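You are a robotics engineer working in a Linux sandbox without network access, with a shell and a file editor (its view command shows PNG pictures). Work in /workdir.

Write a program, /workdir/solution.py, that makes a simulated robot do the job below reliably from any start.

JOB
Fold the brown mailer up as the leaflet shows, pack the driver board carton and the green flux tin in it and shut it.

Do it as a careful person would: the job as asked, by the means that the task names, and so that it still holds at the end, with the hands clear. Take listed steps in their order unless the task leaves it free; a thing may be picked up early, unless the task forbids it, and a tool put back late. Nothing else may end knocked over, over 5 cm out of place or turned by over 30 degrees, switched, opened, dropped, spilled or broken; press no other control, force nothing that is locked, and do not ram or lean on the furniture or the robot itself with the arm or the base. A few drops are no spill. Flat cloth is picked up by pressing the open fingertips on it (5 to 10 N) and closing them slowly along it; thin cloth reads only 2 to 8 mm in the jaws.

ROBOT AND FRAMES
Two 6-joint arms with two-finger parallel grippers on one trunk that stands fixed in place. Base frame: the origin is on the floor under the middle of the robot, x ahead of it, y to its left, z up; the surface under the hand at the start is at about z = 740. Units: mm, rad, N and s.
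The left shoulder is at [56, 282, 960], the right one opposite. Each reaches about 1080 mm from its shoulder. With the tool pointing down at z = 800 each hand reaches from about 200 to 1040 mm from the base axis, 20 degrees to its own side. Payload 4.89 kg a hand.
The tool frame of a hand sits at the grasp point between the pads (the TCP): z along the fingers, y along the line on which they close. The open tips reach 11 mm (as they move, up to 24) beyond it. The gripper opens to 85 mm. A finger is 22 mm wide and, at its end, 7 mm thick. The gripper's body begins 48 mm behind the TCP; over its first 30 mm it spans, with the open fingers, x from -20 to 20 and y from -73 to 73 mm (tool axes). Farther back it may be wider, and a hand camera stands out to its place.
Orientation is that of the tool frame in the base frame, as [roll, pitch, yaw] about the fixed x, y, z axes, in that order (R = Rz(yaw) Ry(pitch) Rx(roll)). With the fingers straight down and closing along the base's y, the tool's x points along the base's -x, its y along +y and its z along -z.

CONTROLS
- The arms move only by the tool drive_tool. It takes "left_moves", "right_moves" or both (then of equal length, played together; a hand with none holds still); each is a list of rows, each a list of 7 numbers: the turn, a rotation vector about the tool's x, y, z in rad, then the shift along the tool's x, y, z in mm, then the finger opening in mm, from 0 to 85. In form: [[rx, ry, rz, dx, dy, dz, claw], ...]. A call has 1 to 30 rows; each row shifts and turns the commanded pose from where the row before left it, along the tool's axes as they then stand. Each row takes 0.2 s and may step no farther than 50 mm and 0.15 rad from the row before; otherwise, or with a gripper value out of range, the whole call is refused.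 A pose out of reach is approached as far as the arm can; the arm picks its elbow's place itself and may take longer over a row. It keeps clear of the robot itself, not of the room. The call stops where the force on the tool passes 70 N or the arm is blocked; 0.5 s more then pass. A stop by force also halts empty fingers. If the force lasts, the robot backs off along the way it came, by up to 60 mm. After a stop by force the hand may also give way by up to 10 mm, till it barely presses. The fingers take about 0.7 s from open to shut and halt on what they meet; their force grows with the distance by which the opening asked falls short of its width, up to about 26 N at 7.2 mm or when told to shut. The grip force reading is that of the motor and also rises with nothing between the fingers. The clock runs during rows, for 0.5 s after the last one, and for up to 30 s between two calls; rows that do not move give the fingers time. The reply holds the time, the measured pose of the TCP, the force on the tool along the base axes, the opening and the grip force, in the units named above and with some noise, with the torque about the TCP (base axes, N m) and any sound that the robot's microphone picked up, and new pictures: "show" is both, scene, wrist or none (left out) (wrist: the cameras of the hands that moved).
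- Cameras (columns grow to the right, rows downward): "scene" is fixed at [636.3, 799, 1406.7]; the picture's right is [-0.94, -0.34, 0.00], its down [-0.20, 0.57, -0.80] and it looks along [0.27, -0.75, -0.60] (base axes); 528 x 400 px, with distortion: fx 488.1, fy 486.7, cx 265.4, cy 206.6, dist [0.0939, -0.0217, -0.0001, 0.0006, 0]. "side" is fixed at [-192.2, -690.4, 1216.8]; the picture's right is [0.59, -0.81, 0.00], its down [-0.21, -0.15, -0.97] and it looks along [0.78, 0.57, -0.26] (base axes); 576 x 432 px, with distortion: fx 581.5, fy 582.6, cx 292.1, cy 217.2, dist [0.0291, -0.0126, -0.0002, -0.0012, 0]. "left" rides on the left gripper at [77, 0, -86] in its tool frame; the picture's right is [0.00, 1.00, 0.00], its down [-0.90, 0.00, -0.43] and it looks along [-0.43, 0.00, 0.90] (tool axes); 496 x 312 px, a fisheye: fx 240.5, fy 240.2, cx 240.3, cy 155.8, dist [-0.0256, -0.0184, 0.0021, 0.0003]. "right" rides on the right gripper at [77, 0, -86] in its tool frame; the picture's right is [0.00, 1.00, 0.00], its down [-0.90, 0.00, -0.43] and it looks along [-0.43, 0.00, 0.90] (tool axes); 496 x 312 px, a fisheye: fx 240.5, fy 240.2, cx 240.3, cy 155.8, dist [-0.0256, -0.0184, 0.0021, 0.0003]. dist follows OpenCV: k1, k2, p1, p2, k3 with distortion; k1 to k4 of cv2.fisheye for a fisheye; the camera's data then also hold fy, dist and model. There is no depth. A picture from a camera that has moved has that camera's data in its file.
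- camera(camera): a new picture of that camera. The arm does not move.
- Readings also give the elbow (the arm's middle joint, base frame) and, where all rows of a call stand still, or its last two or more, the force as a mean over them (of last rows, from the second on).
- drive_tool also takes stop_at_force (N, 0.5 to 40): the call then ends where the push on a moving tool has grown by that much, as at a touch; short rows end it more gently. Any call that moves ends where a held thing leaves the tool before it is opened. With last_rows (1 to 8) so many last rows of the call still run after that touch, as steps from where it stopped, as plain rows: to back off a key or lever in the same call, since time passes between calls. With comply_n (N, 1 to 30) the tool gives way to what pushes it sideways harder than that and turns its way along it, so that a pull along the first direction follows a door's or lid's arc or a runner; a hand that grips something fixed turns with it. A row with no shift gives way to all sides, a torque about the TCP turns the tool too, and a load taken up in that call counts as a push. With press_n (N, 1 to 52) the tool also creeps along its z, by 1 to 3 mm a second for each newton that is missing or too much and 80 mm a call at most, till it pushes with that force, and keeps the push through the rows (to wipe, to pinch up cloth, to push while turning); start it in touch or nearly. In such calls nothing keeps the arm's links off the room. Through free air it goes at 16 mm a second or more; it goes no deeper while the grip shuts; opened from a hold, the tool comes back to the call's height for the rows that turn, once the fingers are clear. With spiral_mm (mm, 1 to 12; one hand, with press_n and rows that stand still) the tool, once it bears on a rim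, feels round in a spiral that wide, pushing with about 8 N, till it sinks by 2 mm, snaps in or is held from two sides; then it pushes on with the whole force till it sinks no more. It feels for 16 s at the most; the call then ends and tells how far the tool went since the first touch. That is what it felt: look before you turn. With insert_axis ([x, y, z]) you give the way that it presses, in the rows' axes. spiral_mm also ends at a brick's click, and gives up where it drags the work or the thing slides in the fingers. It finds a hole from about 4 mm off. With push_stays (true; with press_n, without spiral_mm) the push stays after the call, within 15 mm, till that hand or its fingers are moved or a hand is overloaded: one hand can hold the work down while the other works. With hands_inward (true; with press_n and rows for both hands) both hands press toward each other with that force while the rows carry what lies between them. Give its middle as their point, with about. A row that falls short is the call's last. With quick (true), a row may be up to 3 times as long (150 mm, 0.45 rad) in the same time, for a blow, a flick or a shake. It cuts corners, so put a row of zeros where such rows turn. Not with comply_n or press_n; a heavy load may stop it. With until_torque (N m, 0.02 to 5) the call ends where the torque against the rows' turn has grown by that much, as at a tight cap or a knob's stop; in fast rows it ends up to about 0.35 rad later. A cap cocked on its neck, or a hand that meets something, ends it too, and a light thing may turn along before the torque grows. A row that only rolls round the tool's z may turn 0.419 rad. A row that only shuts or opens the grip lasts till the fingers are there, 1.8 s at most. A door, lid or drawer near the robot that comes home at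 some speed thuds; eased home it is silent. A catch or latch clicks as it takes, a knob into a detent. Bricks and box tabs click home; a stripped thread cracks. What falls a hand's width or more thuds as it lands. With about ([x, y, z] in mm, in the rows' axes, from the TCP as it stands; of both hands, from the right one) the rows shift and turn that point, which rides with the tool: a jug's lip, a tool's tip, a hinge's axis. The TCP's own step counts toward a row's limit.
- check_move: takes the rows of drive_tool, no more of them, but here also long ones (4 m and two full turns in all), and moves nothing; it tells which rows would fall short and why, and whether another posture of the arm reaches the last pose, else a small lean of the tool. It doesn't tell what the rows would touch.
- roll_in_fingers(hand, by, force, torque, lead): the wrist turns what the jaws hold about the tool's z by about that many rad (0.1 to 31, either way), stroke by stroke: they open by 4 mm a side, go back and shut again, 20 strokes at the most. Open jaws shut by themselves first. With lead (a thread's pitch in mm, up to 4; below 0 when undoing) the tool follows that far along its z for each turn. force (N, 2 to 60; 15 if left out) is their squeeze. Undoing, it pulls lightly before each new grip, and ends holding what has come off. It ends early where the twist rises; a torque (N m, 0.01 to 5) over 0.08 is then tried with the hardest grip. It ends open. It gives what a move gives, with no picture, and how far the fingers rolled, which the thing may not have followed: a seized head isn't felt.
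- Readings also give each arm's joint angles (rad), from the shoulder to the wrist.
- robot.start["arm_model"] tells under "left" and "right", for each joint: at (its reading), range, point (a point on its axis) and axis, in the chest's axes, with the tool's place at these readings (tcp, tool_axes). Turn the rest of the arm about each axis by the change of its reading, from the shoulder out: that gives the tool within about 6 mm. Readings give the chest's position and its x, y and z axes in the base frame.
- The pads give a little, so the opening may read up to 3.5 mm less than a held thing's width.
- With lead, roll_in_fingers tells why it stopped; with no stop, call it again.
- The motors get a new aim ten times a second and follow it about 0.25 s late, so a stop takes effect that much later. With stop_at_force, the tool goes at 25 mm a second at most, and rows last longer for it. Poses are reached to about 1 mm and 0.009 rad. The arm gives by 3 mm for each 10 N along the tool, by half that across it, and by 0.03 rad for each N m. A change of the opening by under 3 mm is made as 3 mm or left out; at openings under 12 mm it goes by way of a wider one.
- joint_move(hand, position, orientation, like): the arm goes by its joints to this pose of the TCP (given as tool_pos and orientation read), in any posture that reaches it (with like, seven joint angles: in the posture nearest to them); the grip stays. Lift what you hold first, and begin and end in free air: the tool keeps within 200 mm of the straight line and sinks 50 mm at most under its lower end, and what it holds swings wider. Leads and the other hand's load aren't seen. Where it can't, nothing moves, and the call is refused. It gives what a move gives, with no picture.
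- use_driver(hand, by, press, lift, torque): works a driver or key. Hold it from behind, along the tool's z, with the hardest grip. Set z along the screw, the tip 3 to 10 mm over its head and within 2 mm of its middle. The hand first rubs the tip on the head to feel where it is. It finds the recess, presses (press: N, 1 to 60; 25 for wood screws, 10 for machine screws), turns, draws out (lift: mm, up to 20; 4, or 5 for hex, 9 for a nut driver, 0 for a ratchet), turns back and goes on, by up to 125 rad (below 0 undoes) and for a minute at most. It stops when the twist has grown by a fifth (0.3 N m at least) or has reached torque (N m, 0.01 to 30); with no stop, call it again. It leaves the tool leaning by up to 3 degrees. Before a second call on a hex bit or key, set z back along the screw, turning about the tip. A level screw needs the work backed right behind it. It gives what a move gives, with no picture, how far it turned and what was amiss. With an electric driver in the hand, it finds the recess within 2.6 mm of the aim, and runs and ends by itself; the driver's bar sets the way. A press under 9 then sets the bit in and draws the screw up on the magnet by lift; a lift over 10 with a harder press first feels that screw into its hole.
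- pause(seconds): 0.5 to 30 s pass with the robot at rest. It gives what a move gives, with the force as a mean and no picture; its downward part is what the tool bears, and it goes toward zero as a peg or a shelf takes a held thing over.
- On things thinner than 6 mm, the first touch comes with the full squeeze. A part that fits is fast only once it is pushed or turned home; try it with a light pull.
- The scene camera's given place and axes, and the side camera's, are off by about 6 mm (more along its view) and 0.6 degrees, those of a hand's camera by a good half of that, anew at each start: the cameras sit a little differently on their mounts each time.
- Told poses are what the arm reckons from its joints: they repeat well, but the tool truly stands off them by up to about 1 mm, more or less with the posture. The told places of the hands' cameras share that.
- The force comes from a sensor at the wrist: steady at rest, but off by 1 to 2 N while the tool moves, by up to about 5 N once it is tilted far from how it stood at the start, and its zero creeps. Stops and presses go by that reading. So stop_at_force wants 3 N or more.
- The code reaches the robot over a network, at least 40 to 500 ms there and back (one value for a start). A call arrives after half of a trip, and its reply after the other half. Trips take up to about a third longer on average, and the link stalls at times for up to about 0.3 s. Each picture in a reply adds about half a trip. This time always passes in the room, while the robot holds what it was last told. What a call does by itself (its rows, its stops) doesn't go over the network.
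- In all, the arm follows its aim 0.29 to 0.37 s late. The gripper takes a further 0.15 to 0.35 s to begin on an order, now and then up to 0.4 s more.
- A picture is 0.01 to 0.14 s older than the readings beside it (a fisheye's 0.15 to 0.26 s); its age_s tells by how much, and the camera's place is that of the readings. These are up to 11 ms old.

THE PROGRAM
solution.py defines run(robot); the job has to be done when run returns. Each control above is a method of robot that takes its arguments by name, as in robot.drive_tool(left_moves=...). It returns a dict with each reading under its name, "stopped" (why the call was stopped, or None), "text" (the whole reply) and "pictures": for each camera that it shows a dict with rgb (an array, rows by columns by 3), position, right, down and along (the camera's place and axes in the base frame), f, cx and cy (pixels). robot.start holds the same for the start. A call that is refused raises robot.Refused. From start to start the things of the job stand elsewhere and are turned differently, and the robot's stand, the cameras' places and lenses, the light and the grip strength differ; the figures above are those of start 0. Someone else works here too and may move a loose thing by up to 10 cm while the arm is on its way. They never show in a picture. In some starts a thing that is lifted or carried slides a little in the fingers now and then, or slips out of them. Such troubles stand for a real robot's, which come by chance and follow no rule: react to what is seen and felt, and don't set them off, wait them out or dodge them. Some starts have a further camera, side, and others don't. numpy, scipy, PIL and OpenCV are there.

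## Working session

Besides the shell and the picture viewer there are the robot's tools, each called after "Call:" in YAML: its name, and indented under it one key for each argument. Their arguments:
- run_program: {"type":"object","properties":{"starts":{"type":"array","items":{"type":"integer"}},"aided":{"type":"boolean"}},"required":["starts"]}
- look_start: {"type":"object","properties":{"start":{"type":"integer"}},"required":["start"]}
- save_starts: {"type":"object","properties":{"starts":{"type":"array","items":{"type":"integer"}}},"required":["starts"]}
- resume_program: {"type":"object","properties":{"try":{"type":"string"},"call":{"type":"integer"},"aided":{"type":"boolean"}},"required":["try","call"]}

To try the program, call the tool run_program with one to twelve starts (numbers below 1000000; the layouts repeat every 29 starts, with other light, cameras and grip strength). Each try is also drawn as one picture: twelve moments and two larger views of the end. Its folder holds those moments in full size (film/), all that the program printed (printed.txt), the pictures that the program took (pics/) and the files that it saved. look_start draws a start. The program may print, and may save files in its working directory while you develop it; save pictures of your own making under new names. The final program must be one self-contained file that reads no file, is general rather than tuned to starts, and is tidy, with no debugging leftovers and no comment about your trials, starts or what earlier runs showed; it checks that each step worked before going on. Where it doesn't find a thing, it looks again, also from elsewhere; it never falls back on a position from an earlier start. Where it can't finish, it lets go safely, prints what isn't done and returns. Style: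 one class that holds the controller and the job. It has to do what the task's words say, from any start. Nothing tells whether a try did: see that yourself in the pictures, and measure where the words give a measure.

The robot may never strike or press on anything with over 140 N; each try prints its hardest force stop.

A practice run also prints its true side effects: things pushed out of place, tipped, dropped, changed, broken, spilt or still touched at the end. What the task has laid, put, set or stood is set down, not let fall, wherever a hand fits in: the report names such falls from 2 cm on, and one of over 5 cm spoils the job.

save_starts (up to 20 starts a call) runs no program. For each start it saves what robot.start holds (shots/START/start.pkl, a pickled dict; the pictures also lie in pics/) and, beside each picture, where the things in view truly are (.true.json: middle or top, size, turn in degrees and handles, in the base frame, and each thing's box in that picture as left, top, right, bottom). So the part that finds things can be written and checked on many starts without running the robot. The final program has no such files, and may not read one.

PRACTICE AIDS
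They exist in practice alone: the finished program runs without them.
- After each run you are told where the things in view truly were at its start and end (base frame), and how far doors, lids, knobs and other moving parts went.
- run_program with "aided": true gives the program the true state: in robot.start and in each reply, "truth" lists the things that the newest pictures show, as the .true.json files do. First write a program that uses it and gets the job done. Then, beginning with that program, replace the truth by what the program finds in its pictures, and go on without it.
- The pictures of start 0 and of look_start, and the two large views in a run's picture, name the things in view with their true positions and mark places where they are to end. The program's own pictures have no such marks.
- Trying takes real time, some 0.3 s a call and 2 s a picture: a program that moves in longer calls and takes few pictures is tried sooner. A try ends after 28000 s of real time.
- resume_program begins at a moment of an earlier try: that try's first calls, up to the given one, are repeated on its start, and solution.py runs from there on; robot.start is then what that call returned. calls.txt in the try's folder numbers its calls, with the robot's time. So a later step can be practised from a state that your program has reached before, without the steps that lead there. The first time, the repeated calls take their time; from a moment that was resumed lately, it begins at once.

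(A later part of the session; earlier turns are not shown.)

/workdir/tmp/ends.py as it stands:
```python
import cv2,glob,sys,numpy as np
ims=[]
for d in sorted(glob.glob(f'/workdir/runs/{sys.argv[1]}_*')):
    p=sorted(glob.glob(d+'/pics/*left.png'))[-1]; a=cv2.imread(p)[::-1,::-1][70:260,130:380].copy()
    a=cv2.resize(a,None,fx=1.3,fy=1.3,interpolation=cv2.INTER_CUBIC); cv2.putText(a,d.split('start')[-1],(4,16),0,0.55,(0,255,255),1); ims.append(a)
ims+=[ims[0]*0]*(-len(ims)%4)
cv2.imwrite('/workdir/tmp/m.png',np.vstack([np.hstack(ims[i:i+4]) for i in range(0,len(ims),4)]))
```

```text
truly, at the end (base frame, mm): brown mailer middle [735.0, 186.0, 741.0], turned -90.0 degrees; driver board carton middle [736.0, 222.0, 751.0], turned 180.0 degrees; brown mailer inside top [739.0, 186.0, 743.0], turned -90.0 degrees; green flux tin middle [736.0, 150.0, 751.0], turned 145.0 degrees; brown mailer left wall top middle [735.0, 276.0, 799.0], turned to 91.6 degrees (shut 90.0, open 0.0); brown mailer right wall top middle [735.0, 96.0, 799.0], turned to 91.2 degrees (shut 90.0, open 0.0); brown mailer left front ear middle [703.0, 276.0, 770.0], turned to 89.5 degrees (shut 90.0, open 0.0); brown mailer right front ear middle [703.0, 96.0, 770.0], turned to 89.5 degrees (shut 90.0, open 0.0); brown mailer left outer wall middle [735.0, 280.0, 771.0], turned to 89.5 degrees (shut 90.0, open 0.0); brown mailer right outer wall middle [735.0, 92.0, 771.0], turned to 89.5 degrees (shut 90.0, open 0.0); brown mailer left lid wing middle [735.0, 266.0, 776.0], turned to 96.3 degrees (shut 90.0, open 0.0); brown mailer left inner wall middle [735.0, 272.0, 771.0], turned to 87.7 degrees (shut 90.0, open 0.0); brown mailer right inner wall middle [735.0, 100.0, 771.0], turned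 to 88.1 degrees (shut 90.0, open 0.0); brown mailer right lid wing middle [736.0, 107.0, 776.0], turned to 98.4 degrees (shut 90.0, open 0.0); brown mailer left back ear middle [766.0, 276.0, 769.0], turned to 89.5 degrees (shut 90.0, open 0.0); brown mailer right back ear middle [766.0, 96.0, 769.0], turned to 89.5 degrees (shut 90.0, open 0.0)
truly, parts that move: brown mailer right front ear turns from 90 (shut) to 0 (open) degrees: -0 at the start, -42.2 to 152.8 on the way, 89.5 at the end; brown mailer right wall top turns from 90 (shut) to 0 (open) degrees: -0 at the start, -1.3 to 98.3 on the way, 91.2 at the end; brown mailer right inner wall turns from 90 (shut) to 0 (open) degrees: -0 at the start, -0 to 107.5 on the way, 88.1 at the end; brown mailer right outer wall turns from 90 (shut) to 0 (open) degrees: -0 at the start, -0.1 to 90.4 on the way, 89.5 at the end; brown mailer right back ear turns from 90 (shut) to 0 (open) degrees: 0 at the start, -48.4 to 151.8 on the way, 89.5 at the end; brown mailer front wall turns from 90 (shut) to 0 (open) degrees: 0 at the start, -2.3 to 150.4 on the way, 89.1 at the end; brown mailer back wall turns from 90 (shut) to 0 (open) degrees: -0 at the start, -0.7 to 154 on the way, 91.3 at the end; brown mailer right lid wing turns from 90 (shut) to 0 (open) degrees: 0 at the start, 0 to 171.4 on the way, 98.4 at the end
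The mailer is folded, packed and shut.

start 5037: the program ran to its end; ended at 741 s after 260 calls; force stops 0; side effects: none; picture: runs/063_start5037/film.png
truly, at the start (base frame, mm): brown mailer middle [810.0, 173.0, 741.0], turned -14.0 degrees; driver board carton middle [762.0, -85.0, 748.0], turned 136.0 degrees; brown mailer inside top [811.0, 177.0, 743.0], turned -14.0 degrees; green flux tin middle [905.0, -69.0, 748.0], turned -160.0 degrees; brown mailer left back ear middle [720.0, 283.0, 741.0], turned to 0.0 degrees (shut 90.0, open 0.0); brown mailer left inner wall middle [629.0, 219.0, 741.0], turned to -0.0 degrees (shut 90.0, open 0.0); brown mailer left wall top middle [660.0, 211.0, 741.0], turned to -0.0 degrees (shut 90.0, open 0.0); brown mailer left outer wall middle [692.0, 203.0, 741.0], turned to -0.0 degrees (shut 90.0, open 0.0); brown mailer left lid wing middle [752.0, 364.0, 741.0], turned to 0.0 degrees (shut 90.0, open 0.0); duster middle [749.0, -226.0, 757.0], its own corners [[815.0, -136.0, 741.0], [849.0, -231.0, 746.0], [680.0, -238.0, 749.0], [695.0, -149.0, 741.0]], 25% lying open; brown mailer left front ear middle [678.0, 120.0, 741.0], turned to -0.0 degrees (shut 90.0, open 0.0); brown mailer back wall middle [831.0, 256.0, 741.0], turned to -0.0 degrees (shut 90.0, open 0.0); brown mailer lid middle [852.0, 337.0, 741.0], turned to -0.0 degrees (shut 90.0, open 0.0); brown mailer front wall middle [789.0, 90.0, 741.0], turned to 0.0 degrees (shut 90.0, open 0.0); brown mailer tuck flap middle [872.0, 415.0, 741.0], turned to -0.0 degrees (shut 90.0, open 0.0); brown mailer right back ear middle [942.0, 226.0, 741.0], turned to 0.0 degrees (shut 90.0, open 0.0)
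truly, at the end (base frame, mm): brown mailer middle [734.0, 186.0, 741.0], turned -90.0 degrees; driver board carton middle [735.0, 223.0, 751.0], turned -180.0 degrees; brown mailer inside top [738.0, 186.0, 743.0], turned -90.0 degrees; green flux tin middle [735.0, 151.0, 751.0], turned 137.0 degrees; brown mailer left wall top middle [733.0, 277.0, 799.0], turned to 92.1 degrees (shut 90.0, open 0.0); brown mailer right wall top middle [735.0, 96.0, 799.0], turned to 90.6 degrees (shut 90.0, open 0.0); brown mailer left front ear middle [701.0, 276.0, 770.0], turned to 89.5 degrees (shut 90.0, open 0.0); brown mailer right front ear middle [703.0, 96.0, 770.0], turned to 89.5 degrees (shut 90.0, open 0.0); brown mailer left outer wall middle [733.0, 280.0, 771.0], turned to 89.5 degrees (shut 90.0, open 0.0); brown mailer right outer wall middle [735.0, 93.0, 771.0], turned to 89.5 degrees (shut 90.0, open 0.0); brown mailer left lid wing middle [734.0, 266.0, 776.0], turned to 96.9 degrees (shut 90.0, open 0.0); brown mailer left inner wall middle [733.0, 273.0, 771.0], turned to 87.2 degrees (shut 90.0, open 0.0); brown mailer right inner wall middle [735.0, 100.0, 771.0], turned to 88.7 degrees (shut 90.0, open 0.0); brown mailer right lid wing middle [735.0, 107.0, 776.0], turned to 97.1 degrees (shut 90.0, open 0.0); brown mailer left back ear middle [764.0, 277.0, 769.0], turned to 89.5 degrees (shut 90.0, open 0.0); brown mailer right back ear middle [766.0, 97.0, 769.0], turned to 89.5 degrees (shut 90.0, open 0.0)
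truly, parts that move: brown mailer left back ear turns from 90 (shut) to 0 (open) degrees: 0 at the start, -46.4 to 150.5 on the way, 89.5 at the end; brown mailer left inner wall turns from 90 (shut) to 0 (open) degrees: -0 at the start, -0 to 107.9 on the way, 87.2 at the end; brown mailer left wall top turns from 90 (shut) to 0 (open) degrees: -0 at the start, -0 to 99.1 on the way, 92.1 at the end; brown mailer left outer wall turns from 90 (shut) to 0 (open) degrees: -0 at the start, -0 to 90.3 on the way, 89.5 at the end; brown mailer left lid wing turns from 90 (shut) to 0 (open) degrees: 0 at the start, 0 to 167.6 on the way, 96.9 at the end; brown mailer left front ear turns from 90 (shut) to 0 (open) degrees: -0 at the start, -42.5 to 157 on the way, 89.5 at the end; brown mailer back wall turns from 90 (shut) to 0 (open) degrees: -0 at the start, -0.7 to 153.5 on the way, 91.3 at the end; brown mailer lid turns from 90 (shut) to 0 (open) degrees: -0 at the start, -6.9 to 91.1 on the way, 91.1 at the end
The mailer is folded, packed and shut.
```

```bash
cd /workdir && cmp solution.py tmp/final_v5.py && python3 tmp/ends.py 063 && python3 - <<'P'
import cv2,glob,numpy as np
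for s in (5018,5023,5025):
    L=[l.split() for l in open(f'runs/063_start{s}/calls.txt')]
    out=[];t0=0
    for l in L:
        n,t=int(l[0]),float(l[1]); out.append(f"[{n}]" if l[3]=='camera' else f"{t-t0:.0f}"); t0=t
    print(s,' '.join(out[:34]),'...',' '.join(out[-92:-14]))
P
```

```text
5018 2 [2] [3] 2 [5] [6] 9 [8] 4 2 4 1 3 [14] 5 2 2 1 3 [20] 6 [22] 4 [24] 4 [26] 4 3 [29] 4 [31] 4 8 2 ... 3 7 1 3 4 [157] 5 2 2 1 2 3 [164] 3 3 [167] 2 [169] 2 4 [172] 2 2 2 2 3 3 1 2 1 2 3 [184] 8 3 [187] 3 3 [190] 3 [192] 2 2 [195] 2 2 2 2 4 3 2 2 3 3 [206] 3 3 [209] 3 3 [212] 2 [214] 1 2 [217] 2 2 2 2 5 3 2 2 3 3 [228] 3
5023 2 [2] [3] 2 [5] [6] 10 [8] 4 2 6 1 2 [14] 4 2 3 1 3 [20] 5 [22] 4 [24] 4 [26] 3 3 [29] 4 [31] 3 5 2 ... 2 2 2 3 7 1 3 4 [163] 5 2 2 1 3 4 [170] 3 3 [173] 2 [175] 2 2 [178] 2 2 2 1 2 1 2 3 [187] 8 3 [190] 3 3 [193] 2 [195] 2 2 [198] 2 2 2 1 4 3 2 2 3 3 [209] 4 4 [212] 3 3 [215] 2 [217] 1 2 [220] 1 2 2 2 5 3 2 2 4 3 [231] 3
5025 4 [2] [3] 2 [5] [6] 9 [8] 3 3 [11] 2 2 2 2 3 3 2 2 3 [21] [22] 2 [24] [25] 10 [27] 4 2 4 1 3 [33] 5 ... 2 2 2 2 3 [195] 4 4 [198] 2 [200] 2 3 [203] 2 2 2 2 3 4 2 2 2 3 3 [215] 9 3 [218] 4 3 [221] 4 [223] [224] 2 [226] [227] 6 2 [230] 2 2 [233] 2 2 2 2 4 3 3 2 3 3 [244] 3 3 [247] 3 3 [250] 2 [252] 2 2 [255] 2 2 3 2 4 3 2 2 4 3 [266] 4
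```

View /workdir/tmp/m.png

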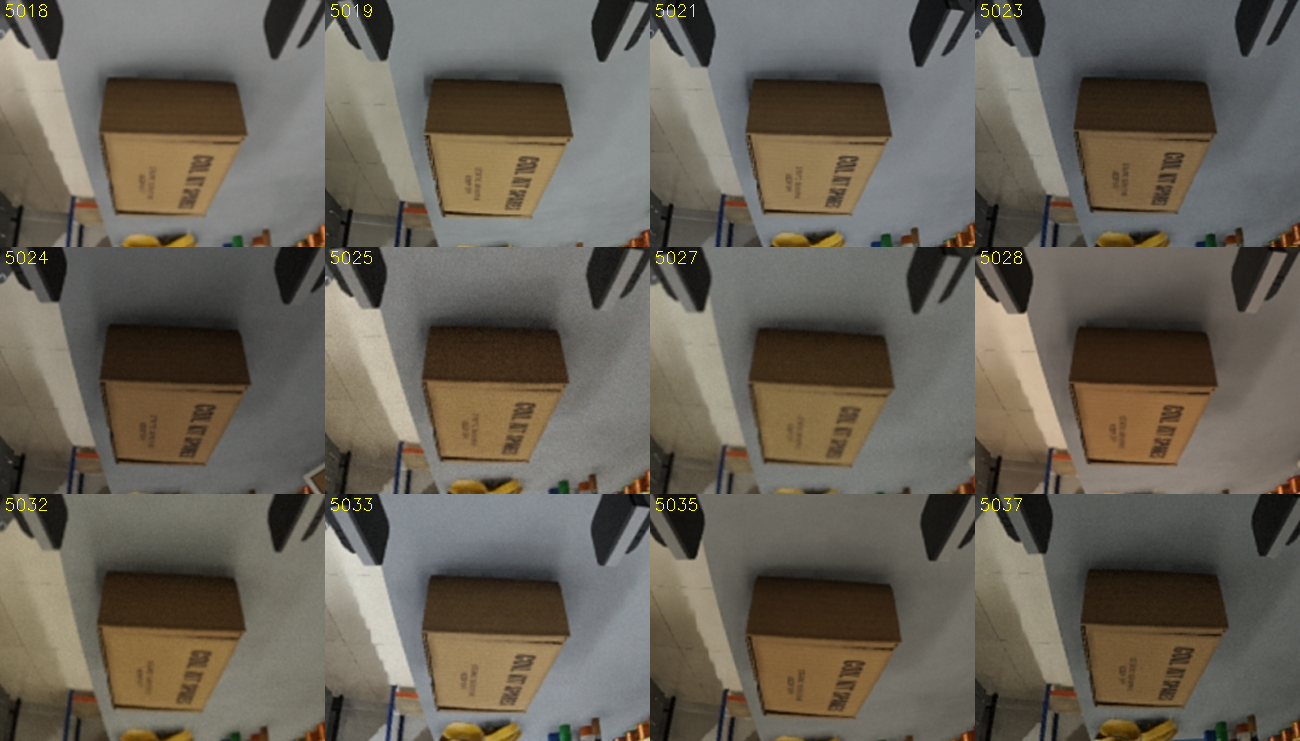

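```bash
cd /workdir && python3 - <<'P'
import cv2,glob,numpy as np
rows=[]
for s,ns in ((5018,(169,192)),(5023,(175,195)),(5025,(200,230))):
    pics=[f for f in sorted(glob.glob(f'runs/063_start{s}/pics/*.png')) if '000_' not in f]
    cams=[int(l.split()[0]) for l in open(f'runs/063_start{s}/calls.txt') if 'camera' in l]
    a=dict(zip(cams,pics)); col=[]
    for n in ns:
        im=cv2.imread(a[n])[:240,60:420].copy(); cv2.putText(im,f'{s} call {n}',(4,16),0,0.55,(0,255,255),2); col.append(im)
    rows.append(np.vstack(col))
cv2.imwrite('tmp/m2.png',np.hstack(rows))
P
cmp solution.py tmp/final_v5.py && grep -nE "^(import|from|class|def run)" solution.py; grep -n "#" solution.py | cut -c1-70
```

```text
7:import re
8:from contextlib import suppress
9:from functools import partial
11:import cv2
12:import numpy as np
13:from scipy.spatial import KDTree
14:from scipy.spatial.transform import Rotation
231:class MailerJob:
1253:def run(robot):
250:    # ---- moving ----
354:    # ---- seeing ----
657:    # ---- the carton and the tin ----
840:    # ---- the flat mailer ----
893:    # ---- folding ----
1196:    # ---- the job ----
```

View /workdir/tmp/m2.png

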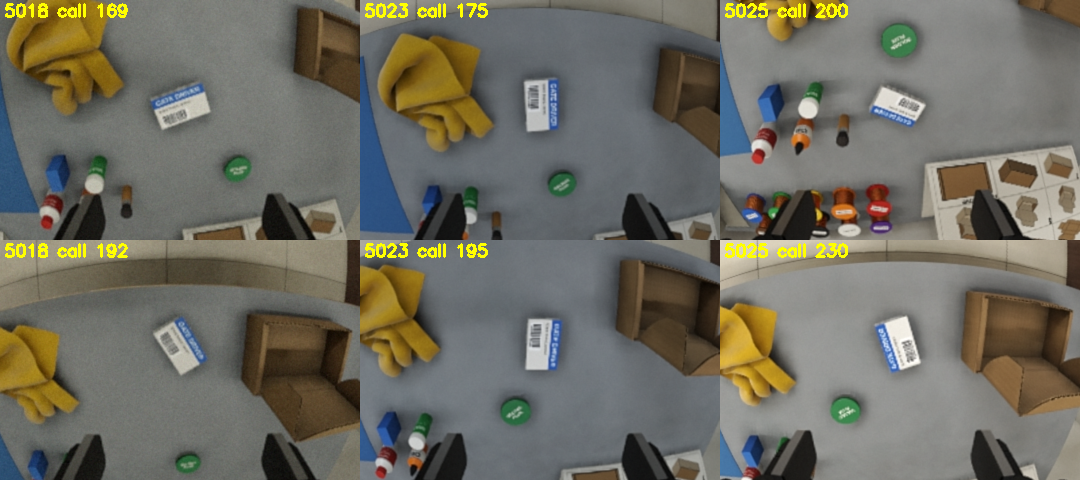

